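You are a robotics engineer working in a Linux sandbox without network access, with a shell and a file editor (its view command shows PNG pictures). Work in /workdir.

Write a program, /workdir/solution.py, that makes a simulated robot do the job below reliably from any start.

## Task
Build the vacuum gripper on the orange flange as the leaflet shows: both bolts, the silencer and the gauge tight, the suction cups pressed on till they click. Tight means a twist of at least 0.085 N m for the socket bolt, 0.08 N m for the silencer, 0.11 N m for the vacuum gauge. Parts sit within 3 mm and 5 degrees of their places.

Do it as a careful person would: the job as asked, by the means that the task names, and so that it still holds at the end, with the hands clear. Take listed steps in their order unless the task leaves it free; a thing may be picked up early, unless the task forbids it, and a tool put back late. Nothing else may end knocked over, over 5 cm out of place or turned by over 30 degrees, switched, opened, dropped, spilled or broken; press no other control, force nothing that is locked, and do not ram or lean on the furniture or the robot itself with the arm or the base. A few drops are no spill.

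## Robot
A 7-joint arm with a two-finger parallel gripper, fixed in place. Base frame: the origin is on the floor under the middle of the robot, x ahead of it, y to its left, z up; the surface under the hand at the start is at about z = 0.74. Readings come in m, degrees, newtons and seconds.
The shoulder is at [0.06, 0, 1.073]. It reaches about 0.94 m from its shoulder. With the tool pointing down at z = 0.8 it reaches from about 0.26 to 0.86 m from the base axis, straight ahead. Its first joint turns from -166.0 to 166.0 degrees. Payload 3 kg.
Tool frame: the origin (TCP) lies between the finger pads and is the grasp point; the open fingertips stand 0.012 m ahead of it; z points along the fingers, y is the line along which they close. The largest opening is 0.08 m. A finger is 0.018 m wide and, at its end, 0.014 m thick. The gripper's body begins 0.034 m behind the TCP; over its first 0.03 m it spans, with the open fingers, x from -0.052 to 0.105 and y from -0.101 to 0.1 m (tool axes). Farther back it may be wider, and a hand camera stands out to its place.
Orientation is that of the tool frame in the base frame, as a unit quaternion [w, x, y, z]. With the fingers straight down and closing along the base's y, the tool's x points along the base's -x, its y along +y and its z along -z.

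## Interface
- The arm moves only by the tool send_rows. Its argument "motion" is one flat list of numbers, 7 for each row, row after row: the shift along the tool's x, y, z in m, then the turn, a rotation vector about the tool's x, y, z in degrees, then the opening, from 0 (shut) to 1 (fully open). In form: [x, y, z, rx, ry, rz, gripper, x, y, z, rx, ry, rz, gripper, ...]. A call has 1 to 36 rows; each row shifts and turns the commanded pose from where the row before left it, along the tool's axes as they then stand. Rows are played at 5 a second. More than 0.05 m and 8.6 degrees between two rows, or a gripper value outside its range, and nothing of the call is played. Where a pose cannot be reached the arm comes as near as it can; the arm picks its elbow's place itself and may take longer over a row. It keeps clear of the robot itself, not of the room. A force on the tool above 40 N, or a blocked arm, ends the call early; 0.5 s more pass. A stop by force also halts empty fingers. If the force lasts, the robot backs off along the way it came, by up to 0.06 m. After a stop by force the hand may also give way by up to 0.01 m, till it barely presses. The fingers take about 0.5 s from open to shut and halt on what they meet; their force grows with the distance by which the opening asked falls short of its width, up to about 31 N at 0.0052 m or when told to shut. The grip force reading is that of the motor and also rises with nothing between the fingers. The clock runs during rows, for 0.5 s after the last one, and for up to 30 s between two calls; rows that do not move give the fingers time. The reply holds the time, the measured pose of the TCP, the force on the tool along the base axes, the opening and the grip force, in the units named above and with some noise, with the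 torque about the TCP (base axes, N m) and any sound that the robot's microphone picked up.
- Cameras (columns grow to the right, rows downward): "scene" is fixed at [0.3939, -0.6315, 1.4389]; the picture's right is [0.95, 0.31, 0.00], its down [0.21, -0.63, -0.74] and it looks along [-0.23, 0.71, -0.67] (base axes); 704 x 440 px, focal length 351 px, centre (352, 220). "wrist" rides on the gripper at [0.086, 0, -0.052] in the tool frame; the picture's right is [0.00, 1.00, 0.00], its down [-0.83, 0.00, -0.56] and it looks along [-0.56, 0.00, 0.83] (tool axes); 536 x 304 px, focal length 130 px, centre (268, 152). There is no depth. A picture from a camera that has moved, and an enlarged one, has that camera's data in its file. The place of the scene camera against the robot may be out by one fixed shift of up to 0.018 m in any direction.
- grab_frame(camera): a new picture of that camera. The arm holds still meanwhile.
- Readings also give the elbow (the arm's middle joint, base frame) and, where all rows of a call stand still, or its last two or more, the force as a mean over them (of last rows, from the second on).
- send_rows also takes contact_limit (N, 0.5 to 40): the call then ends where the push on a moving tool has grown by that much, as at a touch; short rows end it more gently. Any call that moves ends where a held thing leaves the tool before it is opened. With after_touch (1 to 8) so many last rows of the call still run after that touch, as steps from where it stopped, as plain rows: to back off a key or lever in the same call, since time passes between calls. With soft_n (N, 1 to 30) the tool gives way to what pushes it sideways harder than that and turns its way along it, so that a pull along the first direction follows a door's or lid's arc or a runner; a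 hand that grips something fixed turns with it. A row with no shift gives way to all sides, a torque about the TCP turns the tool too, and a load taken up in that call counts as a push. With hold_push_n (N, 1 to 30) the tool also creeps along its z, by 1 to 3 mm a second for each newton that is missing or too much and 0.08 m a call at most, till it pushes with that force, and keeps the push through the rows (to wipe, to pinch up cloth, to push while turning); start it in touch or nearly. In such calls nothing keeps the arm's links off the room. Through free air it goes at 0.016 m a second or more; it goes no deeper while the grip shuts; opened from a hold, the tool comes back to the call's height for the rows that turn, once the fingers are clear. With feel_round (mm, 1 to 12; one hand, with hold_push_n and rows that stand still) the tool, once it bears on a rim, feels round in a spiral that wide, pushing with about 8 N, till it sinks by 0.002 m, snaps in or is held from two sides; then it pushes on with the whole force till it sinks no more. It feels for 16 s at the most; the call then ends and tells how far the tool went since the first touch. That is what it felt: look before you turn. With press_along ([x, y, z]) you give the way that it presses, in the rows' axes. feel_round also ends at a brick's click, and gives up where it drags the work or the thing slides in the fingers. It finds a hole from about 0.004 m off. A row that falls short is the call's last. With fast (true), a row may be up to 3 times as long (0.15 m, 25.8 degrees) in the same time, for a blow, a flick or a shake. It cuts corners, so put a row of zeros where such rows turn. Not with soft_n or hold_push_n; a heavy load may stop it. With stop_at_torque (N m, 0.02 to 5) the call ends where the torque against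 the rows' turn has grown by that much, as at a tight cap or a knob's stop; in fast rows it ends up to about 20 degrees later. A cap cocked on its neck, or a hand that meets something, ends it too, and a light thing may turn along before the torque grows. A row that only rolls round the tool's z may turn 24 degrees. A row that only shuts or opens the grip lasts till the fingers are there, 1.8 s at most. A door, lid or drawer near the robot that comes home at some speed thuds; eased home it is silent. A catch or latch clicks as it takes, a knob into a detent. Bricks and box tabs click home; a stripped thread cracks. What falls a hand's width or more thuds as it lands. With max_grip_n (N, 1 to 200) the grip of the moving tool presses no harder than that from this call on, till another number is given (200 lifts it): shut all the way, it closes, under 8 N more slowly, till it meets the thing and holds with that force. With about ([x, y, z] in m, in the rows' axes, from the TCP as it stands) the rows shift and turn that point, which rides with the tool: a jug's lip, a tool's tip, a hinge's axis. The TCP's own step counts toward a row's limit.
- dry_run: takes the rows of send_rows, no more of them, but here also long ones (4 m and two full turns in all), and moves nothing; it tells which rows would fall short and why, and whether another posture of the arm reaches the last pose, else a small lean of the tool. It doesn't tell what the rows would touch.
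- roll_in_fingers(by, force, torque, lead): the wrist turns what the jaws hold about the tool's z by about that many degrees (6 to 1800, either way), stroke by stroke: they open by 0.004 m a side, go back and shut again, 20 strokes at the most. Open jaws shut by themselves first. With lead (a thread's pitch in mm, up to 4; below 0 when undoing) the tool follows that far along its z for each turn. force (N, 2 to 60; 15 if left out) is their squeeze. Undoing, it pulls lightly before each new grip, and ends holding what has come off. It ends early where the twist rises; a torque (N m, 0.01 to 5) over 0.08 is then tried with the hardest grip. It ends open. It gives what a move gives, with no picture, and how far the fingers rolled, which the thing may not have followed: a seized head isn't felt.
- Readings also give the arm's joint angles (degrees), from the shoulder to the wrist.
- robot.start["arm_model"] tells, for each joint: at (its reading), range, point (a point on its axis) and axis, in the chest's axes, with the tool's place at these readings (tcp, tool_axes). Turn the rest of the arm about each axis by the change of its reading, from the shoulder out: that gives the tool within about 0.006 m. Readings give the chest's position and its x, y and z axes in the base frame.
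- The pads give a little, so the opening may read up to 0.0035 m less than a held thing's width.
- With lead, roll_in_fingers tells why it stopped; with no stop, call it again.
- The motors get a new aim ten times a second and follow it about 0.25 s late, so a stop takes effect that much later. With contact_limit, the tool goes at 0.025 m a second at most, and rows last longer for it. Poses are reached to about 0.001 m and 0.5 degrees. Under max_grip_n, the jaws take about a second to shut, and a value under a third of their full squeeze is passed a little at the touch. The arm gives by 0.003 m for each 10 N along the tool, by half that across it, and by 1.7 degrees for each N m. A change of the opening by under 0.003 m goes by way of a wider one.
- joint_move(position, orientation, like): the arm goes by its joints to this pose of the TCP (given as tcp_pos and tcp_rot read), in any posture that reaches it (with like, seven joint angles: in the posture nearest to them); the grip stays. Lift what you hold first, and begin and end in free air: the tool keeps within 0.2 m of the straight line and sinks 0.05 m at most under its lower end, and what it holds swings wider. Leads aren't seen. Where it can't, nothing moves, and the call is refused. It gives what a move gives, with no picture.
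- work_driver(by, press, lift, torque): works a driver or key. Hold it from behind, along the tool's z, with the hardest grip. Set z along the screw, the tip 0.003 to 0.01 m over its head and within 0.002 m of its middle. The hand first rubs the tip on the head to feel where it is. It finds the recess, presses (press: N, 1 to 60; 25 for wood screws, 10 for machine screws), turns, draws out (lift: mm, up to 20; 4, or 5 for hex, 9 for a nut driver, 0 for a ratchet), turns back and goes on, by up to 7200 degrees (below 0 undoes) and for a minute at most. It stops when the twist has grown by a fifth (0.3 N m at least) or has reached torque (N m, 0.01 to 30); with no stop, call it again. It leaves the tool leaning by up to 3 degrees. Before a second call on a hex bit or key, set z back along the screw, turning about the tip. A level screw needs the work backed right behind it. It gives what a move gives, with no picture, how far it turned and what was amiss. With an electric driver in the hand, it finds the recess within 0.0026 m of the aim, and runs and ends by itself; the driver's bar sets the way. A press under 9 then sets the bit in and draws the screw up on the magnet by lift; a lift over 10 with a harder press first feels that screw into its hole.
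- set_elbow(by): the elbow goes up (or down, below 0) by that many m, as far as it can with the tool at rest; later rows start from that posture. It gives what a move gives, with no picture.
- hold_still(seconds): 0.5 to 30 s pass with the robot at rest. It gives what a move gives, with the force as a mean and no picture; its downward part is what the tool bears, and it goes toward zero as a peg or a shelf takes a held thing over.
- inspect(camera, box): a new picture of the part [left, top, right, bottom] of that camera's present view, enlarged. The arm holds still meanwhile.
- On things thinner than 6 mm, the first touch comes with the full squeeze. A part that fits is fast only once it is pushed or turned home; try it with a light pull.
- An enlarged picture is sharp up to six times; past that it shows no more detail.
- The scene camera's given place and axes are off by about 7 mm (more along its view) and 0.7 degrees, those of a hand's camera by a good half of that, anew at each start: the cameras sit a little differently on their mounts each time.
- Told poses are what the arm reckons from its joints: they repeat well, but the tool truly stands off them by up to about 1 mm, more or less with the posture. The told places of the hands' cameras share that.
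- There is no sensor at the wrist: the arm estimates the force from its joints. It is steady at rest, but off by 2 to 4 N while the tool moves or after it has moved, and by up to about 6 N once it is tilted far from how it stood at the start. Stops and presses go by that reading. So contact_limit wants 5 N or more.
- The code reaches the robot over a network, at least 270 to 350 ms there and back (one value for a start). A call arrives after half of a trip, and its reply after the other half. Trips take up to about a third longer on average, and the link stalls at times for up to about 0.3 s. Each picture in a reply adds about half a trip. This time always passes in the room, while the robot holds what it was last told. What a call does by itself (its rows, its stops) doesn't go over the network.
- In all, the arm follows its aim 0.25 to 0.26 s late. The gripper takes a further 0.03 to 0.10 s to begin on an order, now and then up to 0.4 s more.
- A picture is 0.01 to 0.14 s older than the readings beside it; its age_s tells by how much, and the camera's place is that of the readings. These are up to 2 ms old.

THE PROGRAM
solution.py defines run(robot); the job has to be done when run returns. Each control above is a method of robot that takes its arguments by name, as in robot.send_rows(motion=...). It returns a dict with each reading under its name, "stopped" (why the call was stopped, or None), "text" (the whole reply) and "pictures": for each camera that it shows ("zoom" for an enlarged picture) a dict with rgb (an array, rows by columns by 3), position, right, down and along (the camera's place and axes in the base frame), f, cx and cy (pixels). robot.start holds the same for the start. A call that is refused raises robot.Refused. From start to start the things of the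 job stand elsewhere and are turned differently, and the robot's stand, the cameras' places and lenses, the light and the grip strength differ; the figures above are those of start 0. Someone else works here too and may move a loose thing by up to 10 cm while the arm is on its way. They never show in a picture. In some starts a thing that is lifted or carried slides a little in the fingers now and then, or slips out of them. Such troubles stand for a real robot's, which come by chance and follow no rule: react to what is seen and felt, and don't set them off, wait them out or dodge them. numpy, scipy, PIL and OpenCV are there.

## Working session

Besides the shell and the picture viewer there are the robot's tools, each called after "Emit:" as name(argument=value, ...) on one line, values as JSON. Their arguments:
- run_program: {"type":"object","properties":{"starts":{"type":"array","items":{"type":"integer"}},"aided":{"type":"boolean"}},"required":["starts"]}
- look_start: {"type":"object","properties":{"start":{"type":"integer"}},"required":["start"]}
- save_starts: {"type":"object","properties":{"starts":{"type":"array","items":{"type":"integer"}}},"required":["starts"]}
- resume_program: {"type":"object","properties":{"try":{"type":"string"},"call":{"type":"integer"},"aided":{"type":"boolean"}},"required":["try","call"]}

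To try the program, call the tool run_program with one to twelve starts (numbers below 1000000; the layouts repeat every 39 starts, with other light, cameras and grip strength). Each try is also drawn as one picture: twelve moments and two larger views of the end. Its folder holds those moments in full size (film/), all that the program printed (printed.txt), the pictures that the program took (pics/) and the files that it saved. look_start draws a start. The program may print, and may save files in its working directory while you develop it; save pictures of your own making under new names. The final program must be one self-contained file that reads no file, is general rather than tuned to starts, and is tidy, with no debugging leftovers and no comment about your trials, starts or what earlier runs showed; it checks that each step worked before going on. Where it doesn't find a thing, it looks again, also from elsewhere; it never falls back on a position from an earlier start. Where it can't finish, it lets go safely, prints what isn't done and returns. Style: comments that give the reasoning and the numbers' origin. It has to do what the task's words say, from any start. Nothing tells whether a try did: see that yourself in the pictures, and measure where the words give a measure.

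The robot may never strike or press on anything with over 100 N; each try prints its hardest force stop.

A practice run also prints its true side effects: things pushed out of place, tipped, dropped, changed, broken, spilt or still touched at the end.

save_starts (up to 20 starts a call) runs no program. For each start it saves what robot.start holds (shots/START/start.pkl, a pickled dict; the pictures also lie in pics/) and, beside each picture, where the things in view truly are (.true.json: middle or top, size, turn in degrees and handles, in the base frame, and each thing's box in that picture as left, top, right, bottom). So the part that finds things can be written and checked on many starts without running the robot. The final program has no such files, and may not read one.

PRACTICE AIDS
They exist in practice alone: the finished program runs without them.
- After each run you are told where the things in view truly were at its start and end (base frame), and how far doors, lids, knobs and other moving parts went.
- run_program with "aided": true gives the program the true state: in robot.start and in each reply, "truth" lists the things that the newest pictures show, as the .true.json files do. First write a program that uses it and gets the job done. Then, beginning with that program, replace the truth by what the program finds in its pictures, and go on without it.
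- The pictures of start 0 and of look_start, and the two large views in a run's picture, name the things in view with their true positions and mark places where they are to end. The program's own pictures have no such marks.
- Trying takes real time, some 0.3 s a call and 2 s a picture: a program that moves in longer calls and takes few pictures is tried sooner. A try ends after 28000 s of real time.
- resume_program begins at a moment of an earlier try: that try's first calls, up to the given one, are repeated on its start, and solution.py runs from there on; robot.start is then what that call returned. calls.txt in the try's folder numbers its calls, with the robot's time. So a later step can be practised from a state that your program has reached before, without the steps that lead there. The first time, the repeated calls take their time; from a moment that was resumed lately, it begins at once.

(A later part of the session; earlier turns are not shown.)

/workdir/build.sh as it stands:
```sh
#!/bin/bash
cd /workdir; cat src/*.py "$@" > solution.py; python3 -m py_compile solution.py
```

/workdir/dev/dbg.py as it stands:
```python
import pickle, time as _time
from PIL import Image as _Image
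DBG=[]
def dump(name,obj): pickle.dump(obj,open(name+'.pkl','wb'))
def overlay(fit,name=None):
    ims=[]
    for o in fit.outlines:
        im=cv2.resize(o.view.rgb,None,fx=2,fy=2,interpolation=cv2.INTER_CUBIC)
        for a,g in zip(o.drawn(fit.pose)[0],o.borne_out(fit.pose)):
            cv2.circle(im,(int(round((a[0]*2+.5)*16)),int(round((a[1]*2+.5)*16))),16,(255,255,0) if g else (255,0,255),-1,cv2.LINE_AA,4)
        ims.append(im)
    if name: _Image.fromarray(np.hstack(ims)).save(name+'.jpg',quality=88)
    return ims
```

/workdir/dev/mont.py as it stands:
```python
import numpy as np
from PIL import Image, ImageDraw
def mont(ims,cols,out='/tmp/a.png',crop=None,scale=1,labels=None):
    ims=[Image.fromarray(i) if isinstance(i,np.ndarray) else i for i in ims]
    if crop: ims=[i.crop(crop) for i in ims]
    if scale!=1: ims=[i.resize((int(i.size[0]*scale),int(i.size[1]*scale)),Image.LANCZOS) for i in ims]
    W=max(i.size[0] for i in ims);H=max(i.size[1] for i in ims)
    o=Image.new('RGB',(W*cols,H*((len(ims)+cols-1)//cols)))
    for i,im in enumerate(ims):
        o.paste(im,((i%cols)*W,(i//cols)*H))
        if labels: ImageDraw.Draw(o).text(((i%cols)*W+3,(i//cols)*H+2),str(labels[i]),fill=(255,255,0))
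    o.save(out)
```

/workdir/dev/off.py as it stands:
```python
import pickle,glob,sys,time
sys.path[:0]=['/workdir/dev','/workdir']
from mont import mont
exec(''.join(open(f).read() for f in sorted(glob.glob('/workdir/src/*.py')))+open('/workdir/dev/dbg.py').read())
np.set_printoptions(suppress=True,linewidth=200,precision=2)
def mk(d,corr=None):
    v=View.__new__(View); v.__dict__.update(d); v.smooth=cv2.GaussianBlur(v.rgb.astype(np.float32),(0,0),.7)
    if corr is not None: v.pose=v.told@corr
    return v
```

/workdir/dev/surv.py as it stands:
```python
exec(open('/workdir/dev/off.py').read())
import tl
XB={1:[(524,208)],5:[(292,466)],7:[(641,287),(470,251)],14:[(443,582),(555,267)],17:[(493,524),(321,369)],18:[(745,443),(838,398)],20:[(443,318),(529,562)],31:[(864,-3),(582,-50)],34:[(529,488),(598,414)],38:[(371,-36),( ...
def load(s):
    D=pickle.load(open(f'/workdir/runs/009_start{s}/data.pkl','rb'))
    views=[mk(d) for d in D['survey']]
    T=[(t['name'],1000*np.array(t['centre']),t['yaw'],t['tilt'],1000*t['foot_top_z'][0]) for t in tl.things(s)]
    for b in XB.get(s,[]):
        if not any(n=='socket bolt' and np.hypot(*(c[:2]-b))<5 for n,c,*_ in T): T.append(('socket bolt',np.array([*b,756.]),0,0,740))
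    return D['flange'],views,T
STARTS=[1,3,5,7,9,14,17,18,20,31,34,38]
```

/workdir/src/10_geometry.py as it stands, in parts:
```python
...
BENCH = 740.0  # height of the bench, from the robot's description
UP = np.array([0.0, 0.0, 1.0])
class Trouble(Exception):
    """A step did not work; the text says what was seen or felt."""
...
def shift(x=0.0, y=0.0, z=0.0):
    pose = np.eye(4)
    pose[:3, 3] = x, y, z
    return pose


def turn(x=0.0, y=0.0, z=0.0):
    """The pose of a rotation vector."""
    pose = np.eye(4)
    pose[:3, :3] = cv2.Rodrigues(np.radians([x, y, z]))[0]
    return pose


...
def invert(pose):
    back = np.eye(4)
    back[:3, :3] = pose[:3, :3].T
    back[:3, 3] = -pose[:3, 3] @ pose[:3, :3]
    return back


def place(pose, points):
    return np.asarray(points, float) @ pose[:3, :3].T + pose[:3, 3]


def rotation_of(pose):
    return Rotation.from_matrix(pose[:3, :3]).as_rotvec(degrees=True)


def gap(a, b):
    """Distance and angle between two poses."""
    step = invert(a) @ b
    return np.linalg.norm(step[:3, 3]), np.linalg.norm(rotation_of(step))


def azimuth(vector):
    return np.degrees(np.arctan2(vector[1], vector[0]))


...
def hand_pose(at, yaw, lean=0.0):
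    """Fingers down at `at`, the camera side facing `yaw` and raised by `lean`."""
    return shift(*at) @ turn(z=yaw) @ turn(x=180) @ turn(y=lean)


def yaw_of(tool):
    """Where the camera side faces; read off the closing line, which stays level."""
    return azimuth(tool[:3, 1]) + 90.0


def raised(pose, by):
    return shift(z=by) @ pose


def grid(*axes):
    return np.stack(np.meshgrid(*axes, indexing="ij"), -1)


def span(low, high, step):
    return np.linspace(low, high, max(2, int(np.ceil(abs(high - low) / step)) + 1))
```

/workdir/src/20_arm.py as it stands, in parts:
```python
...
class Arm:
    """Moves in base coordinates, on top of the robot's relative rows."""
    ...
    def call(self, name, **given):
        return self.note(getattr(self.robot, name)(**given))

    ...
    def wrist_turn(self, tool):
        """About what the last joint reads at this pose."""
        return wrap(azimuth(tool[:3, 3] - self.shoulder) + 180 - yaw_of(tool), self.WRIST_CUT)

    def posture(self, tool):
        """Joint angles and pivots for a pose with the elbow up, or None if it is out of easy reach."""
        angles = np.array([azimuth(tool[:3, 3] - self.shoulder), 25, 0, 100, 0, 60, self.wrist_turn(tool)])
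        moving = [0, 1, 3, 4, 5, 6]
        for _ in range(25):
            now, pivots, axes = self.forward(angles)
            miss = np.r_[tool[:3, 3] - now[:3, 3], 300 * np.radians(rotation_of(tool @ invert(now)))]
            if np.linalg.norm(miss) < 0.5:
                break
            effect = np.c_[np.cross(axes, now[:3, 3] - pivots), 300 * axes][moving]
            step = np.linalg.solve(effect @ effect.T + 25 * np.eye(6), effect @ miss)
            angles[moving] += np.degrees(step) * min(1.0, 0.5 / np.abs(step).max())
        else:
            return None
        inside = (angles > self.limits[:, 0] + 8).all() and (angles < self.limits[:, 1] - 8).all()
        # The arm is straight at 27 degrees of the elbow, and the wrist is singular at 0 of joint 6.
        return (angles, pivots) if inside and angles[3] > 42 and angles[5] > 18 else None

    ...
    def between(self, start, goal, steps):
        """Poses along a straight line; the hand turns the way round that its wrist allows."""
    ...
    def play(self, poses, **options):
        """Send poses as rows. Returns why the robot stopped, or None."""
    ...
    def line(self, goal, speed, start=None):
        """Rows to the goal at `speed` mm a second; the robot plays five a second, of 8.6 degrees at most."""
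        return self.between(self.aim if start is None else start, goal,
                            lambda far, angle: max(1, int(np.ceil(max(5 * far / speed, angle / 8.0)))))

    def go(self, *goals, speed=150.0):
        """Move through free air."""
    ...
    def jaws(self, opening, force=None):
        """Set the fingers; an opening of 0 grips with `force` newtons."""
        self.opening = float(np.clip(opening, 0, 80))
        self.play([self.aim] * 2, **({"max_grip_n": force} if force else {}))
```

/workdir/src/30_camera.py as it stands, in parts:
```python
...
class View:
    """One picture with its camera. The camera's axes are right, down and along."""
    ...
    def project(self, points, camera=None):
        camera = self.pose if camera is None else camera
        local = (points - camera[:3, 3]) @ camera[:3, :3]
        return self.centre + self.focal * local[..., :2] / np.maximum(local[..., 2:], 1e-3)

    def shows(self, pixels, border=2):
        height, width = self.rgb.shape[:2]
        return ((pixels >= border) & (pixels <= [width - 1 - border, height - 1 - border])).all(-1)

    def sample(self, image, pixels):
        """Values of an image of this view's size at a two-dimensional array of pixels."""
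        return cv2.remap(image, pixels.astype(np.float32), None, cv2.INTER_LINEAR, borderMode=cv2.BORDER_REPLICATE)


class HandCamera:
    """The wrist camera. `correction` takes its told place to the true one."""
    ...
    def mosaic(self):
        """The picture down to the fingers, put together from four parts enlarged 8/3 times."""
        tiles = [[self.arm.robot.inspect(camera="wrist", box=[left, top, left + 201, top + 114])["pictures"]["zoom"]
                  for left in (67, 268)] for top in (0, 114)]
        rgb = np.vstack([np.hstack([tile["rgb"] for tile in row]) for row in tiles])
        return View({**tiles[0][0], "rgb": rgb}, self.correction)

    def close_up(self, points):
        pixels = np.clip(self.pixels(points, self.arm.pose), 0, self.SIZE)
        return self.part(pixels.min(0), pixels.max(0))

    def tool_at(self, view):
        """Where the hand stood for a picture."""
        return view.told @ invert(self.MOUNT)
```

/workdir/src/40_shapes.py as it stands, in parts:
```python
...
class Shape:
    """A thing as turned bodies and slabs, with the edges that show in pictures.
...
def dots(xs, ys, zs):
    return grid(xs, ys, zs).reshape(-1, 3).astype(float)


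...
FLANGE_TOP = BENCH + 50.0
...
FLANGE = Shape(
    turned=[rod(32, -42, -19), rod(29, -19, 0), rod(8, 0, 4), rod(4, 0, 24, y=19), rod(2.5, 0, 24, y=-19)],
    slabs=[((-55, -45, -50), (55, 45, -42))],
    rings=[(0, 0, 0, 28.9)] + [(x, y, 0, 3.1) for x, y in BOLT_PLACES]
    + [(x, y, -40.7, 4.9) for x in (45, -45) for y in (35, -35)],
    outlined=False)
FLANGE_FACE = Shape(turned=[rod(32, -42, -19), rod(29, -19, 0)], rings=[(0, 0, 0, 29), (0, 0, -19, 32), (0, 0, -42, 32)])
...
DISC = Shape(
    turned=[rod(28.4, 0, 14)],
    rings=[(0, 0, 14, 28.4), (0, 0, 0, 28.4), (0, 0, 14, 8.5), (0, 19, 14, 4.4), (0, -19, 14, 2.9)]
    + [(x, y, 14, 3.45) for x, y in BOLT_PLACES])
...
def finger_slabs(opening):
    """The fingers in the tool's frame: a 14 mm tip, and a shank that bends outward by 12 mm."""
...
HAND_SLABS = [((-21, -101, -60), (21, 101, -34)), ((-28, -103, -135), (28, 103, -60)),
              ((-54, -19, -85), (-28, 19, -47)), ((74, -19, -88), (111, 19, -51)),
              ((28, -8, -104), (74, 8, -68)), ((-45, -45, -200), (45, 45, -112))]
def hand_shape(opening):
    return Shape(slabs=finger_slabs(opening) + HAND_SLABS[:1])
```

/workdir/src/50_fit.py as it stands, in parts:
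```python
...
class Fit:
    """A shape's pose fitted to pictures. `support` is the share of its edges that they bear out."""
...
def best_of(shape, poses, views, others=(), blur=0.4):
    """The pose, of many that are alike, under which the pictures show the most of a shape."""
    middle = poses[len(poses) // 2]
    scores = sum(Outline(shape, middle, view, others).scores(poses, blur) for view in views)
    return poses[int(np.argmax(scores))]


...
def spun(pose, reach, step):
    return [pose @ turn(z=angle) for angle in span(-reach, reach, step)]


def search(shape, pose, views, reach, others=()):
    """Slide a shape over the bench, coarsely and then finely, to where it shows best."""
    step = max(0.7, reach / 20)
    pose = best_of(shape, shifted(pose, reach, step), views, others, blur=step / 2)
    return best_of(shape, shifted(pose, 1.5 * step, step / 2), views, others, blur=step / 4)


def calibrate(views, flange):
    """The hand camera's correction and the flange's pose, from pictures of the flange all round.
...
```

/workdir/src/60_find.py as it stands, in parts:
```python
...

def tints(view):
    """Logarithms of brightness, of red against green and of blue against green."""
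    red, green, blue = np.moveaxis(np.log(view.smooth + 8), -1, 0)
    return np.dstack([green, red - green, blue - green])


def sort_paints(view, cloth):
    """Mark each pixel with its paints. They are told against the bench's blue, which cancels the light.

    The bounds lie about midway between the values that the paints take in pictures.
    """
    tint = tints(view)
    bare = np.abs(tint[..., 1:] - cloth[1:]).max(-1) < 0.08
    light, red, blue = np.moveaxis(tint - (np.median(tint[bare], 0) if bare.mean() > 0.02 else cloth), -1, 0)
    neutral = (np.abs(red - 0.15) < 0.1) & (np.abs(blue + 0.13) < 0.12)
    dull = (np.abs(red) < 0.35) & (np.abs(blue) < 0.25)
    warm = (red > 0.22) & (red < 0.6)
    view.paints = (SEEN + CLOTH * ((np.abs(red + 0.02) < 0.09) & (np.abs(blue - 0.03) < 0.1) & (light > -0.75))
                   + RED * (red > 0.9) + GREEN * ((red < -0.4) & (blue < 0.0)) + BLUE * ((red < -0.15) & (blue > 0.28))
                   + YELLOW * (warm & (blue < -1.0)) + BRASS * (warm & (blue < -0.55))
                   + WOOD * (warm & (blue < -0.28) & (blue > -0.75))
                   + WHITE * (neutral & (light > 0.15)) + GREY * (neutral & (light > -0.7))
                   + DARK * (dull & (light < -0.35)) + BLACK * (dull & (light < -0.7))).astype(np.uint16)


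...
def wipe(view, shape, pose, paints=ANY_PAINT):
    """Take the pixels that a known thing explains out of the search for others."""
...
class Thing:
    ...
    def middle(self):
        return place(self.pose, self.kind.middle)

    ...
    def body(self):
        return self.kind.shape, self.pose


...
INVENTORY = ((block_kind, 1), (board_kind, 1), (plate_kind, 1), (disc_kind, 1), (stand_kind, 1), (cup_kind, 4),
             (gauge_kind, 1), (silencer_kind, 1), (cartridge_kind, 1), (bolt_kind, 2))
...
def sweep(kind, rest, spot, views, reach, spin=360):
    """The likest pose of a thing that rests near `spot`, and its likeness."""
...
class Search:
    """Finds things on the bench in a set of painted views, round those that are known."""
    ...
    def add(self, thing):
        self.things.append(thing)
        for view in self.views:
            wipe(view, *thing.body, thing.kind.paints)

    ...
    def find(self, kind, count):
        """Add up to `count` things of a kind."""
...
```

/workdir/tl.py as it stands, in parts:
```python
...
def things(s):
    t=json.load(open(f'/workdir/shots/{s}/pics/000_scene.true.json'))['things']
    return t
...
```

View /tmp/a.png

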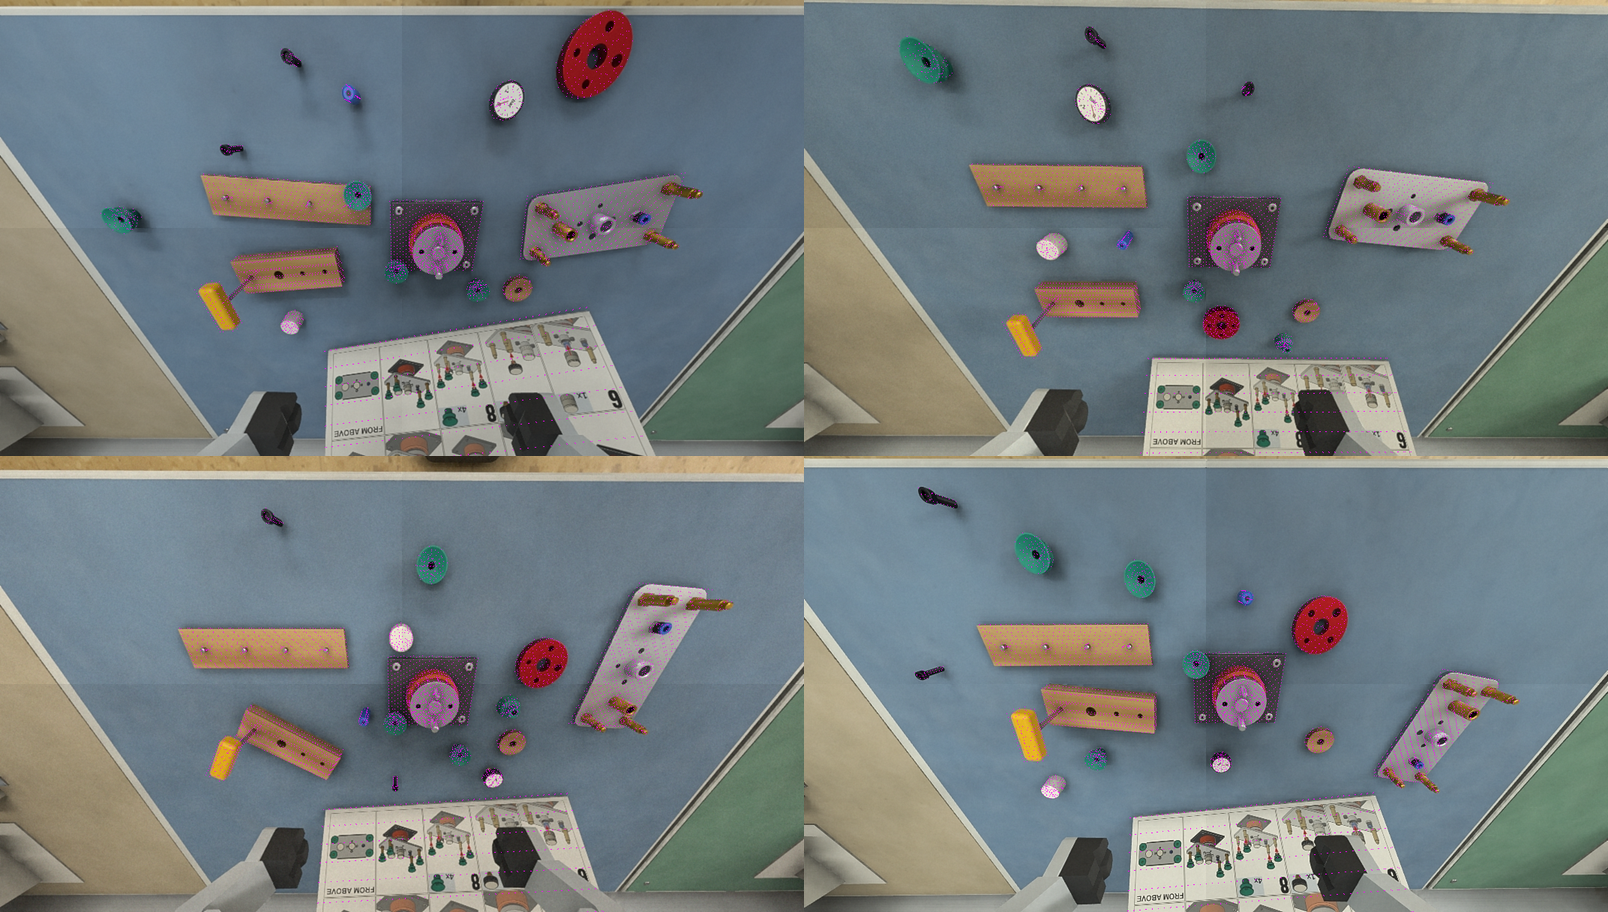

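```bash
cd /workdir
cat > src/70_cell.py <<'E'
# ---------------------------------------------------------------- knowing the bench and moving over it

class Cell:
    """The arm, its camera and what is known of the things on the bench."""

    def __init__(self, robot):
        self.arm = Arm(robot)
        self.camera = HandCamera(self.arm)
        self.things = []
        self.flange = self.cloth = self.search = None
        self.held = self.grip = None  # the thing in the fingers, and its pose in the tool's frame

    def loose(self, kind):
        return [thing for thing in self.things if thing.kind is kind and not thing.mounted]

    def others(self, *but):
        return [thing for thing in self.things if thing is not self.held and thing not in but]

    def obstacles(self, *but):
        return np.concatenate([thing.skin for thing in self.others(*but)])

    # -- clearance

    def room(self, tool, opening, points, load=False):
        """The least gap between `points` or the bench and a hand that comes in along its own axis."""
        slabs = np.array(finger_slabs(opening) + HAND_SLABS, float)
        if load:
            skin = place(self.grip, self.held.kind.skin)
            slabs = np.r_[slabs, [[skin.min(0), skin.max(0)]]]
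        lowest = (tool[2, 3] + (slabs * tool[2, :3]).min(1).sum(1)).min() - BENCH
        local = place(invert(tool), points)
        local = local[(np.abs(local[:, :2]) < 150).all(1) & (local[:, 2] < slabs[:, 1, 2].max() + 30)]
        slabs[:, 0, 2] = -1000
        outside = np.maximum(np.maximum(slabs[:, :1] - local, local - slabs[:, 1:]), 0)
        return min(np.sqrt((outside ** 2).sum(2).min(initial=900)), 3 * lowest)

    def within_reach(self, tool, radius):
        """The same pose, drawn in to at most `radius` from the shoulder."""
        out = (tool[:3, 3] - self.arm.shoulder) * [1, 1, 0]
        return shift(*(out * min(0.0, radius / np.linalg.norm(out) - 1))) @ tool

    def travel(self, goal, speed=200.0):
        """Go up, across and down to the goal, no higher than is needed to pass over everything."""
        arm, start = self.arm, self.arm.aim
        points = self.obstacles() if self.things else np.zeros((0, 3))
        for height in max(start[2, 3], goal[2, 3]) + np.arange(0, 300, 15):
            first, last = (raised(pose, height - pose[2, 3]) for pose in (start, goal))
            # At full stretch the hand cannot turn, so it is drawn in first.
            stops = [first, self.within_reach(first, 740), self.within_reach(last, 740), last]
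            way = [pose for a, b in zip(stops, stops[1:])
                   for pose in arm.between(a, b, lambda far, angle: 1 + int(max(far / 12, angle / 6)))]
            if all(self.room(pose, arm.width, points, self.held is not None) > 14 for pose in way):
                stops = [stop for stop, before in zip(stops + [goal], [start] + stops) if max(gap(stop, before)) > 0.01]
                return arm.go(*stops, speed=speed)
        raise Trouble("there is no clear way for the hand")

    # -- looking

    def paint(self, view):
        sort_paints(view, self.cloth)
        tool = self.camera.tool_at(view)
        wipe(view, Shape(slabs=finger_slabs(self.arm.width)), tool)
        return view

    def look_at(self, *bodies):
        """A close-up of (shape, pose) bodies or of points; it knows what the hand hides in it."""
        points = np.concatenate([place(body[1], body[0].skin(8)) if isinstance(body, tuple) else body for body in bodies])
        margin = dots((-6, 6), (-6, 6), (-6, 6))
        view = self.camera.close_up((points[:, None] + margin).reshape(-1, 3))
        view.tool = self.camera.tool_at(view)
        view.screens = [(hand_shape(self.arm.width), view.tool)]
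        return view

    def find_flange(self):
        arm, camera = self.arm, self.camera
        _, spot = find_flange([View(arm.robot.start["pictures"]["wrist"])])[0]
        spot[2] = FLANGE_TOP
        facing = azimuth(spot - arm.shoulder) + 180
        arm.go(hand_pose(spot + 200 * UP, facing) @ shift(x=20), speed=200)
        view = camera.close_up(spot + dots((-90, 90), (-90, 90), (-40, 0)))
        pose = search(FLANGE_FACE, shift(*spot), [view], 55)
        pose = best_of(FLANGE, spun(pose @ turn(z=facing + 90), 90, 1.5), [view], blur=0.8)
        pose = Fit(FLANGE, pose, [view], (3, 3, 5, 0, 0, 3)).pose
        pose = raised(pose, FLANGE_TOP - pose[2, 3])
        views = []
        for swing, back, up in ((90, 0, 95), (0, 0, 95), (0, 70, 110), (-90, 70, 95), (-90, 0, 95), (-180, 0, 95)):
            arm.go(hand_pose(pose[:3, 3] + up * UP, facing - swing) @ shift(x=-back), speed=200)
            views.append(camera.close_up(place(pose, dots((-55, 55), (-45, 45), (-42, 0)))))
        camera.correction, pose, _ = calibrate(views, pose)
        self.flange = Thing(flange_kind, pose)
        self.flange.mounted = True
        self.things = [self.flange]

    def survey(self):
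        """Look over the whole bench from 280 mm up and find all that is not yet built in."""
        flange = self.flange.pose
        known = [thing for thing in self.things if thing.mounted]
        views = []
        for x, y in ((-170, -30), (40, -30), (250, -30), (0, 110)):
            self.travel(self.within_reach(hand_pose(place(flange, (x, y, 230)), azimuth(flange[:, 0]) - 90), 740))
            views.append(self.camera.mosaic())
        if self.cloth is None:
            pixels = views[1].project(place(flange, grid(span(-200, 300, 10), span(-200, 150, 10), [-50])[:, :, 0]))
            self.cloth = np.median(views[1].sample(tints(views[1]), pixels)[views[1].shows(pixels)], 0)
        views = [self.paint(view) for view in views]
        self.search = Search(views, flange, known)
        if not any(thing.kind is leaflet_kind for thing in known):
            leaflet = Thing(leaflet_kind, sweep(leaflet_kind, turn(x=-34), flange @ shift(0, 220, -50), views, 100, 60)[0])
            leaflet.mounted = True
            self.search.add(leaflet)
        for kind, count in INVENTORY:
            count -= sum(thing.kind is kind for thing in known)
            if count:
                self.search.find(kind, count)
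        self.things = self.search.things
E
cat > dev/x1.py <<'E'
def truth(arm,name):
    T=arm.reply.get('truth') or []
    return [t for t in (T['things'] if isinstance(T,dict) else T) if t['name']==name]
N=[0]
def show(tag,fit,ref=None):
    N[0]+=1; overlay(fit,f'o{N[0]:02d}_{tag}'); print(N[0],tag,f'{fit.support:.2f}',fit.change.round(2))
def txt(r): print('   ',r['text'][:r['text'].find('joint angles')].replace('\n','; '), '|', r['text'][r['text'].find('chest axes'):].split('\n',1)[-1][:200].replace('\n','; '))
def pick(c,t,width,h,opening,yaws,dx=0):
    arm=c.arm; pts=c.obstacles(); best=None
    for yaw in yaws:
        T=hand_pose(place(t.pose,(0,0,h)),yaw)@shift(x=dx)
        r=min(c.room(T,opening,pts),5)-abs(arm.wrist_turn(T)+45)/1000
        if (best is None or r>best[0]) and arm.posture(T): best=r,yaw
    yaw=best[1]; print('pick',t.kind.name,best)
    at=lambda:hand_pose(place(t.pose,(0,0,h)),yaw)@shift(x=dx)
    arm.opening=opening
    c.travel(raised(at(),60))
    v1=c.look_at(t.body); oth=[o.body for o in c.others(t) if np.linalg.norm(o.middle-t.middle)<200]
    pose=search(t.kind.shape,t.pose,[v1],6,oth)
    if t.kind is disc_kind:
        pose=best_of(DISC,spun(pose,45,1.5),[v1])
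        pose=max((Fit(DISC,pose@turn(z=a),[v1],(2,2,1,0,0,3)) for a in (0,90,180,270)),key=lambda f:f.support).pose
    sp=3*(t.kind in(disc_kind,plate_kind,key_kind))
    f=Fit(t.kind.shape,pose,[v1],(2,2,.7,0,0,sp),oth); show('hover',f); t.pose=f.pose
    arm.go(raised(at(),20),speed=100); arm.go(at(),speed=40)
    v2=c.look_at(t.body)
    f=Fit(t.kind.shape,t.pose,[v1,v2],(2,2,2,0,0,sp),oth); show('grasp',f); t.pose=f.pose
    g=invert(v2.tool)@t.pose; print('  in tool',g[:3,3].round(2))
    arm.jaws(0,200); print('  width',arm.width,arm.reply['grasp_force'])
    c.held=t; c.grip=g; g[1,3]=0
    arm.go(raised(arm.aim,30),speed=60)
    inhand(c)
def inhand(c,v=None):
    t=c.held
    v=v or c.look_at((t.kind.shape,c.arm.pose@c.grip))
    sp=3*(t.kind in(disc_kind,plate_kind,key_kind))
    f=Fit(t.kind.shape,v.tool@c.grip,[v],(.3,1,1,1,3,sp),about=invert(c.grip)); show('hand',f)
    c.grip=invert(v.tool)@f.pose
def approach(c,ref,seat,entry,yaw=None):
    """seat: part pose in ref frame; entry: height above seat where it meets"""
    arm=c.arm; t=c.held
    def tool(up):
        S=ref.pose@seat
        if yaw is not None: S=S@turn(z=yaw-yaw_of(S@invert(c.grip)))
        return raised(S,up)@invert(c.grip)
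    c.travel(tool(entry+50))
    vs=[]
    for up in (50,10):
        arm.go(tool(entry+up),speed=60)
        inhand(c)
        v=c.look_at(ref.body); v.screens.append((t.kind.shape,v.tool@c.grip)); vs.append(v)
        f=Fit(ref.kind.shape,ref.pose,vs,(1,1,.5 if len(vs)==1 else 1,0,0,.3),[o.body for o in c.others(ref) if o.mounted and o.kind is not leaflet_kind]); show('ref',f); ref.pose=f.pose
    return tool
def down(c,goal,speed=10,limit=7):
    arm=c.arm
    s=arm.play(arm.line(goal,speed),contact_limit=limit)
    print('  down',s,(arm.pose[:3,3]-goal[:3,3]).round(2),arm.force, arm.reply.get('sound'))
    return s
def release(c,opening,pose):
    c.arm.jaws(opening); c.held.pose=pose; c.held.mounted=True; c.held=None
    c.arm.go(raised(c.arm.aim,60),speed=60)
def snap(c,tag,t):
    v=c.look_at(t.body)
    f=Fit(t.kind.shape,t.pose,[v],(.3,.3,3,1,1,1*(t.kind in(disc_kind,plate_kind))),[o.body for o in c.others(t) if o.mounted and o.kind is not leaflet_kind]); show(tag,f)
E
cat > dev/r1.py <<'E'
def run(robot):
    np.set_printoptions(suppress=True,precision=2)
    c=Cell(robot); arm=c.arm
    c.find_flange(); c.survey()
    print([(t.kind.name[-5:],t.middle[:2].round()) for t in c.things if t.kind is bolt_kind],len(c.things))
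    F=c.flange
    d=c.loose(disc_kind)[0]
    pick(c,d,57,15,72,range(0,360,15))
    tool=approach(c,F,np.eye(4),24)
    down(c,tool(-1)); txt(arm.reply)
    release(c,72,F.pose); snap(c,'disc',d)
    p=c.loose(plate_kind)[0]
    pick(c,p,20,25,36,azimuth(p.pose[:,0])+np.array([90,-90]))
    tool=approach(c,F,shift(z=14),10)
    down(c,tool(-1)); txt(arm.reply)
    release(c,34,F.pose@shift(z=14)); snap(c,'plate',p)
    dump('state',dict(corr=c.camera.correction,things=[(t.kind.name,t.pose,t.mounted) for t in c.things],cloth=c.cloth,model={k:robot.start[k] for k in ('arm_model','chest position')},aim=arm.aim))
E
./build.sh dev/dbg.py dev/x1.py dev/r1.py
```

```text
(no output)
```

Emit:
run_program(starts=[0])

```text
start 0: the program crashed; ended at 0 s after 0 calls; force stops 0; side effects: none; picture: runs/010_start0/film.png
truly, at the start (base frame, m): adapter disc middle [0.29, 0.414, 0.747], turned 4.0 degrees; gripper plate middle [0.203, 0.615, 0.764], turned -175.0 degrees; ejector cartridge middle [0.406, 0.361, 0.758], turned 82.0 degrees; silencer middle [0.651, 0.285, 0.753], turned -34.0 degrees; vacuum gauge middle [0.484, 0.599, 0.753], turned -88.0 degrees; suction cup middle [0.587, 0.46, 0.753], turned -172.0 degrees; suction cup middle [0.373, 0.295, 0.753], turned 32.0 degrees; suction cup middle [0.534, 0.501, 0.753], turned 110.0 degrees; suction cup middle [0.675, 0.241, 0.753], turned -49.0 degrees; gauge stand middle [0.403, 0.601, 0.745], turned -45.0 degrees; hex key middle [0.618, 0.332, 0.793], turned -41.0 degrees; peg board middle [0.541, 0.279, 0.747], turned -45.0 degrees; drilled block middle [0.58, 0.365, 0.751], turned -41.0 degrees
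truly, at the end (base frame, m): adapter disc middle [0.29, 0.414, 0.747], turned 4.0 degrees; gripper plate middle [0.203, 0.615, 0.764], turned -175.0 degrees; ejector cartridge middle [0.406, 0.361, 0.758], turned 82.0 degrees; silencer middle [0.651, 0.285, 0.753], turned -34.0 degrees; vacuum gauge middle [0.484, 0.599, 0.753], turned -88.0 degrees; suction cup middle [0.587, 0.46, 0.753], turned -172.0 degrees; suction cup middle [0.373, 0.295, 0.753], turned 32.0 degrees; suction cup middle [0.534, 0.501, 0.753], turned 110.0 degrees; suction cup middle [0.675, 0.241, 0.753], turned -49.0 degrees; gauge stand middle [0.403, 0.601, 0.745], turned -45.0 degrees; hex key middle [0.618, 0.332, 0.793], turned -41.0 degrees; peg board middle [0.541, 0.279, 0.747], turned -45.0 degrees; drilled block middle [0.58, 0.365, 0.751], turned -41.0 degrees
Traceback (most recent call last):
  File "solution.py", line 1039, in run
    c.find_flange(); c.survey()
    ~~~~~~~~~~~~~^^
  File "solution.py", line 919, in find_flange
    _, spot = find_flange([View(arm.robot.start["pictures"]["wrist"])])[0]
              ^^^^^^^^^^^
NameError: name 'find_flange' is not defined. Did you mean: 'self.find_flange'?
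```

```bash
cd /workdir && python3 - <<'E'
s=open('src/60_find.py').read()
s=s.replace('''def tints(view):''','''def spot_flange(view):
    """How well, and about where, a picture shows something orange with blue bench all round it."""
    ground = grid(span(-400, 1000, 4), span(-1000, 1000, 4), [BENCH + 22])[:, :, 0]
    pixels = view.project(ground)
    _, red, blue = np.moveaxis(view.sample(tints(view), pixels), -1, 0)
    orange = view.shows(pixels) & (red > 0.5) & (red < 1.3) & (blue < -0.15)
    bench = view.shows(pixels) & (blue - red > 0.08) & (blue > -0.02)
    radius = np.linalg.norm(grid(span(-120, 120, 4), span(-120, 120, 4)), axis=-1)

    def share(mask, within):
        return cv2.filter2D(mask.astype(np.float32), -1, (within / within.sum()).astype(np.float32))

    score = np.minimum(share(orange, radius < 42), 0.15) * share(bench, (radius > 70) & (radius < 115)) ** 3
    score = ndimage.gaussian_filter(score, 3)
    return score.max(), ground[np.unravel_index(score.argmax(), score.shape)]


def tints(view):''')
open('src/60_find.py','w').write(s)
s=open('src/70_cell.py').read()
s=s.replace('find_flange([View(arm.robot.start["pictures"]["wrist"])])[0]','spot_flange(View(arm.robot.start["pictures"]["wrist"]))')
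open('src/70_cell.py','w').write(s)
E
./build.sh dev/dbg.py dev/x1.py dev/r1.py; wc -l src/*; python3 -m pyflakes solution.py 2>&1 | head
```

```text
   96 src/10_geometry.py
  124 src/20_arm.py
   70 src/30_camera.py
  153 src/40_shapes.py
  165 src/50_fit.py
  252 src/60_find.py
  115 src/70_cell.py
  975 total
python3.13: No module named pyflakes
```

Emit:
run_program(starts=[0])

```text
start 0: the program crashed; ended at 46 s after 36 calls; force stops 0; side effects: none; picture: runs/011_start0/film.png
truly, at the start (base frame, m): adapter disc middle [0.29, 0.414, 0.747], turned 4.0 degrees; gripper plate middle [0.203, 0.615, 0.764], turned -175.0 degrees; ejector cartridge middle [0.406, 0.361, 0.758], turned 82.0 degrees; silencer middle [0.651, 0.285, 0.753], turned -34.0 degrees; vacuum gauge middle [0.484, 0.599, 0.753], turned -88.0 degrees; suction cup middle [0.587, 0.46, 0.753], turned -172.0 degrees; suction cup middle [0.373, 0.295, 0.753], turned 32.0 degrees; suction cup middle [0.534, 0.501, 0.753], turned 110.0 degrees; suction cup middle [0.675, 0.241, 0.753], turned -49.0 degrees; gauge stand middle [0.403, 0.601, 0.745], turned -45.0 degrees; hex key middle [0.618, 0.332, 0.793], turned -41.0 degrees; peg board middle [0.541, 0.279, 0.747], turned -45.0 degrees; drilled block middle [0.58, 0.365, 0.751], turned -41.0 degrees
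truly, at the end (base frame, m): adapter disc middle [0.29, 0.414, 0.747], turned 4.0 degrees; gripper plate middle [0.203, 0.615, 0.764], turned -175.0 degrees; ejector cartridge middle [0.406, 0.361, 0.758], turned 82.0 degrees; silencer middle [0.651, 0.285, 0.753], turned -34.0 degrees; vacuum gauge middle [0.484, 0.599, 0.753], turned -88.0 degrees; suction cup middle [0.587, 0.46, 0.753], turned -172.0 degrees; suction cup middle [0.373, 0.295, 0.753], turned 32.0 degrees; suction cup middle [0.534, 0.501, 0.753], turned 110.0 degrees; suction cup middle [0.675, 0.241, 0.753], turned -49.0 degrees; leaflet middle [0.645, 0.67, 0.873], turned -47.0 degrees; hex key middle [0.618, 0.332, 0.793], turned -41.0 degrees; gauge stand middle [0.403, 0.601, 0.745], turned -45.0 degrees; drilled block middle [0.58, 0.365, 0.751], turned -41.0 degrees; peg board middle [0.541, 0.279, 0.747], turned -45.0 degrees
[(' bolt', array([503., 541.])), (' bolt', array([429., 322.]))] 17
Traceback (most recent call last):
  File "solution.py", line 1060, in run
    pick(c,d,57,15,72,range(0,360,15))
    ~~~~^^^^^^^^^^^^^^^^^^^^^^^^^^^^^^
  File "solution.py", line 1002, in pick
    yaw=best[1]; print('pick',t.kind.name,best)
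        ~~~~^^^
TypeError: 'NoneType' object is not subscriptable
```

```bash
cd /workdir && cat > /tmp/v.py <<'E'
exec(open('/workdir/dev/off.py').read())
class R: start=pickle.load(open('/workdir/shots/0/start.pkl','rb'))
a=Arm(R); print(a.limits.tolist(),a.rest)
import re
src=open('/workdir/src/20_arm.py').read().replace("return (angles, pivots) if inside and angles[3] > 42 and angles[5] > 18 else None","return angles")
exec(src); a=Arm(R)
for z in (755,860,1020):
  for r in (280,330,400,500,600,700,780,800,820):
    print(z,r,a.posture(hand_pose((60+r*.7071,r*.7071,z),225)))
for r,l in((840,15),(860,20),(880,30),(900,35)): print(r,l,a.posture(hand_pose((60+r,0,765),0,l)))
E
python3 /tmp/v.py
```

```text
[[-164.0, 164.0], [-99.0, 99.0], [-164.0, 164.0], [6.0, 174.0], [-164.0, 164.0], [-33.0, 179.0], [-209.0, 119.0]] [ 59.32  -6.7    0.16 135.51  -0.07  51.23  59.53]
755 280 [ 44.97  16.     0.   172.39  -0.03  -8.39   0.01]
755 330 [ 44.96  17.69   0.   164.56  -0.07  -2.24   0.04]
755 400 [ 44.99  21.61   0.   152.9    0.03   5.5   -0.03]
755 500 [ 44.99  29.31   0.   134.71   0.01  15.99  -0.02]
755 600 [ 44.99  39.11   0.   113.75   0.    27.15  -0.01]
755 700 [44.99 52.26  0.   87.38  0.   40.37 -0.01]
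755 780 [44.99 70.14  0.   52.98 -0.   56.89 -0.01]
755 800 None
755 820 None
860 280 [ 44.99 -17.76   0.   177.6    0.01  20.16  -0.02]
860 330 [ 44.99  -9.23   0.   168.82   0.01  20.42  -0.02]
860 400 [ 44.99   0.61   0.   156.39   0.01  23.01  -0.02]
860 500 [ 44.99  13.19   0.   137.58   0.    29.23  -0.01]
860 600 [ 44.99  25.94   0.   116.49   0.    37.58  -0.01]
860 700 [44.99 40.74  0.   90.56 -0.   48.7  -0.01]
860 780 [44.99 58.38  0.   58.7  -0.   62.92 -0.01]
860 800 [44.99 66.78  0.   43.36 -0.   69.87 -0.01]
860 820 None
1020 280 [ 44.98 -48.74   0.   168.1    0.    60.64  -0.02]
1020 330 [ 44.98 -36.46   0.   160.9    0.    55.57  -0.02]
1020 400 [ 44.99 -22.05   0.   149.8    0.    52.26  -0.01]
1020 500 [ 44.99  -4.63   0.   132.01   0.    52.62  -0.01]
1020 600 [ 44.99  11.62   0.   111.21  -0.    57.17  -0.01]
1020 700 [44.99 29.5   0.   84.44 -0.   66.06 -0.01]
1020 780 [44.99 52.06  0.   46.45 -0.   81.5  -0.01]
1020 800 None
1020 820 None
840 15 [  -0.     77.6     0.     42.01    0.     45.39 -180.01]
860 20 None
880 30 None
900 35 None
```

```bash
cd /workdir && python3 - <<'E'
s=open('src/20_arm.py').read()
s=s.replace('''        inside = (angles > self.limits[:, 0] + 8).all() and (angles < self.limits[:, 1] - 8).all()
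        # The arm is straight at 27 degrees of the elbow, and the wrist is singular at 0 of joint 6.
        return (angles, pivots) if inside and angles[3] > 42 and angles[5] > 18 else None''','''        inside = (angles > self.limits[:, 0] + 5).all() and (angles < self.limits[:, 1] - 5).all()
        # The arm is straight when its elbow reads 27 degrees.
        return (angles, pivots) if inside and angles[3] > 42 else None''')
open('src/20_arm.py','w').write(s)
E
./build.sh dev/dbg.py dev/x1.py dev/r1.py
```

```text
(no output)
```

Emit:
run_program(starts=[0])

```text
start 0: the program ran to its end; ended at 110 s after 77 calls; force stops 0; side effects: none; picture: runs/012_start0/film.png
truly, at the start (base frame, m): adapter disc middle [0.29, 0.414, 0.747], turned 4.0 degrees; gripper plate middle [0.203, 0.615, 0.764], turned -175.0 degrees; ejector cartridge middle [0.406, 0.361, 0.758], turned 82.0 degrees; silencer middle [0.651, 0.285, 0.753], turned -34.0 degrees; vacuum gauge middle [0.484, 0.599, 0.753], turned -88.0 degrees; suction cup middle [0.587, 0.46, 0.753], turned -172.0 degrees; suction cup middle [0.373, 0.295, 0.753], turned 32.0 degrees; suction cup middle [0.534, 0.501, 0.753], turned 110.0 degrees; suction cup middle [0.675, 0.241, 0.753], turned -49.0 degrees; gauge stand middle [0.403, 0.601, 0.745], turned -45.0 degrees; hex key middle [0.618, 0.332, 0.793], turned -41.0 degrees; peg board middle [0.541, 0.279, 0.747], turned -45.0 degrees; drilled block middle [0.58, 0.365, 0.751], turned -41.0 degrees
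truly, at the end (base frame, m): adapter disc middle [0.438, 0.46, 0.797], turned -45.0 degrees; gripper plate middle [0.438, 0.46, 0.828], turned -45.0 degrees; ejector cartridge middle [0.406, 0.361, 0.758], turned 82.0 degrees; socket bolt middle [0.502, 0.542, 0.756], turned 160.0 degrees; socket bolt middle [0.428, 0.322, 0.756], turned 7.0 degrees; silencer middle [0.651, 0.285, 0.753], turned -34.0 degrees; vacuum gauge middle [0.484, 0.599, 0.753], turned -88.0 degrees; suction cup middle [0.587, 0.46, 0.753], turned -172.0 degrees; suction cup middle [0.373, 0.295, 0.753], turned 32.0 degrees; suction cup middle [0.534, 0.501, 0.753], turned 110.0 degrees; suction cup middle [0.675, 0.241, 0.753], turned -49.0 degrees; gauge stand middle [0.403, 0.601, 0.745], turned -45.0 degrees; drilled block middle [0.58, 0.365, 0.751], turned -41.0 degrees; hex key middle [0.618, 0.332, 0.793], turned -41.0 degrees; peg board middle [0.541, 0.279, 0.747], turned -45.0 degrees; leaflet middle [0.645, 0.67, 0.873], turned -47.0 degrees
[(' bolt', array([503., 541.])), (' bolt', array([428., 322.]))] 17
pick adapter disc (np.float64(4.999178021985223), 285)
1 hover 0.96 [-0.01  0.05 -0.07  0.    0.    0.01]
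2 grasp 0.85 [ 0.   -0.14  0.33  0.    0.   -0.  ]
  in tool [-0.17  1.44 14.84]
  width 56.300000000000004 30.9
3 hand 0.85 [-0.21  0.02 -0.3  -0.04  0.33  0.22]
4 hand 0.86 [-0.05 -0.05 -0.02 -0.04  0.1   0.08]
5 ref 0.93 [-0.05 -0.06  0.1   0.    0.   -0.02]
6 hand 0.80 [-0.02  0.07  0.07  0.11 -0.15  0.03]
7 ref 0.92 [-0.05 -0.06  0.05  0.    0.    0.01]
  down None [0.5  0.47 1.15] [ 1.5  0.2 -1.1] None
    t: 74.4; tcp_pos: [0.4392, 0.4589, 0.8049]; tcp_rot: [0.003, -0.473, 0.881, 0.002]; wrist_force: [1.5, 0.2, -1.1]; moment: [0.0, 0.13, 0.01]; width: 0.0563; grasp_force: 31.3;  | chest axes: [[1.0, 0.0, 0.0], [0.0, 1.0, 0.0], [0.0, 0.0, 1.0]]
8 disc 0.96 [ 0.11  0.27 -0.56 -0.29 -0.06  0.06]
pick gripper plate (np.float64(-0.027443153116353643), np.float64(-85.58748759122574))
9 hover 0.89 [ 0.07  0.07 -0.34  0.    0.    0.15]
10 grasp 0.85 [ 0.01 -0.02  0.01  0.    0.    0.01]
  in tool [ 0.21  0.99 26.42]
  width 19.8 31.1
11 hand 0.79 [-0.04  0.16 -0.05  0.02 -0.23  0.03]
12 hand 0.77 [-0.06  0.06  0.02  0.07 -0.05  0.1 ]
13 ref 0.64 [-0.05  0.36 -0.07  0.    0.    0.05]
14 hand 0.77 [-0.01 -0.    0.   -0.01 -0.08 -0.02]
15 ref 0.69 [ 0.09  0.02  0.11  0.    0.   -0.01]
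  down stopped in row 9: the force on the tool changed by as much as was asked; the commanded pose now lies on the row's line, as far along as the tool got [ 0.48 -0.2   9.92] [-1.1 -0.4 -1.6] None
    t: 106.6; tcp_pos: [0.4395, 0.459, 0.8395]; tcp_rot: [-0.003, 0.924, 0.382, 0.0]; wrist_force: [-1.1, -0.4, -1.6]; moment: [-0.13, -0.11, -0.08]; width: 0.0198; grasp_force: 30.7;  | stopped in row 9: the force on the tool changed by as much as was asked; the commanded pose now lies on the row's line, as far along as the tool got
16 plate 0.90 [-0.06 -0.51  0.71  0.1   0.02 -0.26]
```

```bash
cd /workdir && cat > /tmp/v.py <<'E'
exec(open('/workdir/dev/off.py').read())
o=[]
for s in range(39):
    class R: start=pickle.load(open(f'/workdir/shots/{s}/start.pkl','rb'))
    a=Arm(R); v=View(R.start['pictures']['wrist']); d=invert(HandCamera.MOUNT)@invert(a.pose)@v.told
    o.append([*d[:3,3],*rotation_of(d),v.focal])
o=np.array(o); print(o.mean(0),o.std(0),o.min(0),o.max(0))
from PIL import Image
mont([Image.open(f) for f in sorted(glob.glob('/workdir/runs/012_start0/o*.jpg')) if f.split('/')[-1][1:3] in '01 03 07 08 09 11 13 16'.split() or 0],2,scale=.5,crop=(0,0,1072,608))
E
python3 /tmp/v.py; ls runs/012_start0; sed -n 36,60p runs/012_start0/calls.txt | cut -c1-160
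```

```text
[  0.05  -0.04   0.02  -0.05  -0.01  -0.   130.1 ] [0.23 0.43 0.16 0.05 0.06 0.06 0.  ] [ -0.4   -2.38  -0.39  -0.17  -0.14  -0.13 130.1 ] [  0.6    0.49   0.39   0.1    0.13   0.12 130.1 ]
calls.txt
film
film.png
o01_hover.jpg
o02_grasp.jpg
o03_hand.jpg
o04_hand.jpg
o05_ref.jpg
o06_hand.jpg
o07_ref.jpg
o08_disc.jpg
o09_hover.jpg
o10_grasp.jpg
o11_hand.jpg
o12_hand.jpg
o13_ref.jpg
o14_hand.jpg
o15_ref.jpg
o16_plate.jpg
pics
printed.txt
solution.py
state.pkl
36 55.3 s send_rows
37 55.6 s inspect
38 57.4 s send_rows
39 58.8 s send_rows
40 59.1 s inspect
41 60.7 s send_rows
42 62.1 s send_rows
43 62.4 s inspect
44 65.4 s send_rows
45 66.4 s send_rows
46 66.7 s inspect
47 67.2 s inspect
48 69.0 s send_rows
49 69.3 s inspect
50 69.8 s inspect
51 74.4 s send_rows
52 75.6 s send_rows
53 77.4 s send_rows
54 77.7 s inspect
55 81.2 s send_rows
56 82.6 s hold_still
57 82.9 s inspect
58 84.7 s send_rows
59 86.0 s hold_still
60 88.1 s send_rows
```

View /tmp/a.png

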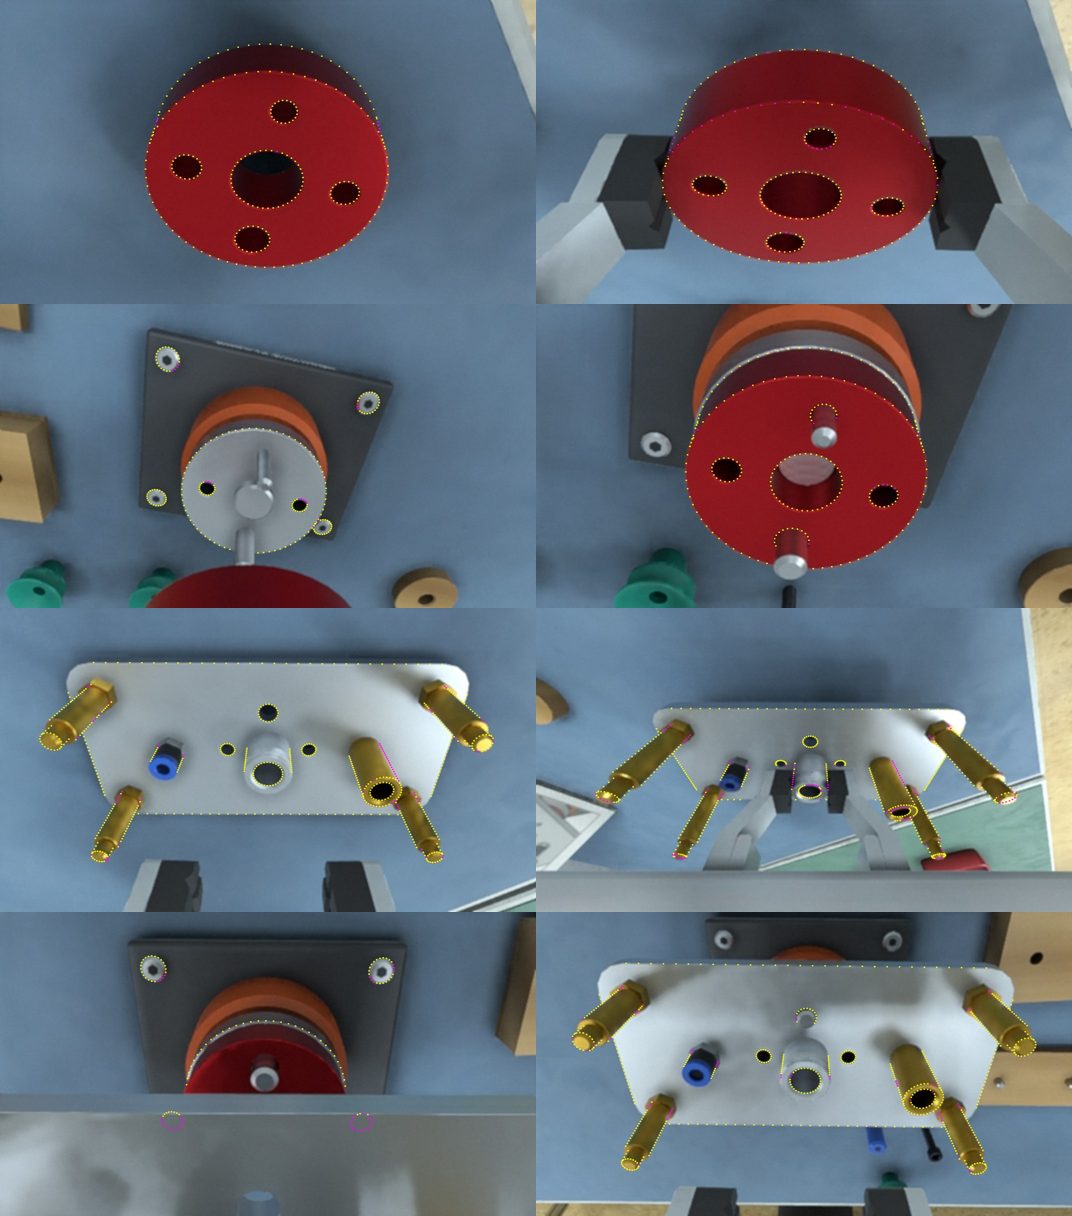

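```bash
cd /workdir && cat > dev/res.py <<'E'
def restore(robot,blob):
    import base64
    S=pickle.loads(base64.b64decode(blob))
    r=robot.hold_still(seconds=.5)
    robot.start={**r,**S['model']}
    c=Cell(robot); c.camera.correction=S['corr']; c.cloth=S['cloth']; c.arm.aim=S['aim']; c.arm.opening=S.get('opening',c.arm.width)
    K={k.name:k for k in globals().values() if isinstance(k,Kind)}
    for n,p,m in S['things']:
        t=Thing(K[n],p); t.mounted=m; c.things.append(t)
    c.flange=c.things[0]
    np.set_printoptions(suppress=True,precision=2)
    return c
def store(c,name='state'):
    st=c.arm.robot.start
    dump(name,dict(corr=c.camera.correction,things=[(t.kind.name,t.pose,t.mounted) for t in c.things],cloth=c.cloth,model={k:st[k] for k in ('arm_model','chest position')},aim=c.arm.aim,opening=c.arm.opening))
E
cat > blob.sh <<'E'
#!/bin/bash
echo "BLOB='$(base64 -w0 $1)'" > /workdir/dev/blob.py
E
chmod +x blob.sh; ./blob.sh runs/012_start0/state.pkl
cat > dev/r2.py <<'E'
def run(robot):
    c=restore(robot,BLOB); arm=c.arm
    F=c.flange.pose; az=azimuth(F[:3,3]-arm.shoulder); R=turn(z=az)[:3,:3]
    def e(tag,goal=None):
        goal=arm.aim if goal is None else goal
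        print(f'{tag:12s}',((arm.pose[:3,3]-goal[:3,3])@R).round(2),(rotation_of(arm.pose@invert(goal))@R).round(2),arm.force)
    def at(r,t,z): return hand_pose(F[:3,3]+R@[r,t,z],az+180+45)
    for t0 in (150,-150):
        arm.go(at(0,t0,200)); arm.go(at(0,0,200),speed=200); e('arrive')
        for k in range(3): arm.call('hold_still',seconds=.5); e('hold')
        arm.go(at(0,0,170),speed=60); e('down30')
        arm.call('hold_still',seconds=2); e('hold2')
        arm.go(at(0,0,160),speed=10); e('down10slow')
        arm.play(arm.line(at(0,0,150),10),contact_limit=7); e('down10lim')
        arm.call('hold_still',seconds=1); e('hold1')
    g=at(0,0,150)
    for t in (.3,.6,1,1.5,2,1.5,1,.5,0,-.5,-1): arm.play([at(0,t,150)]); e(f't{t}',g)
    for t in (.3,.6,1,1.5,2,1.5,1,.5,0,-.5,-1): arm.play([at(t,0,150)]); e(f'r{t}',g)
E
./build.sh dev/dbg.py dev/x1.py dev/res.py dev/blob.py dev/r2.py
```

```text
(no output)
```

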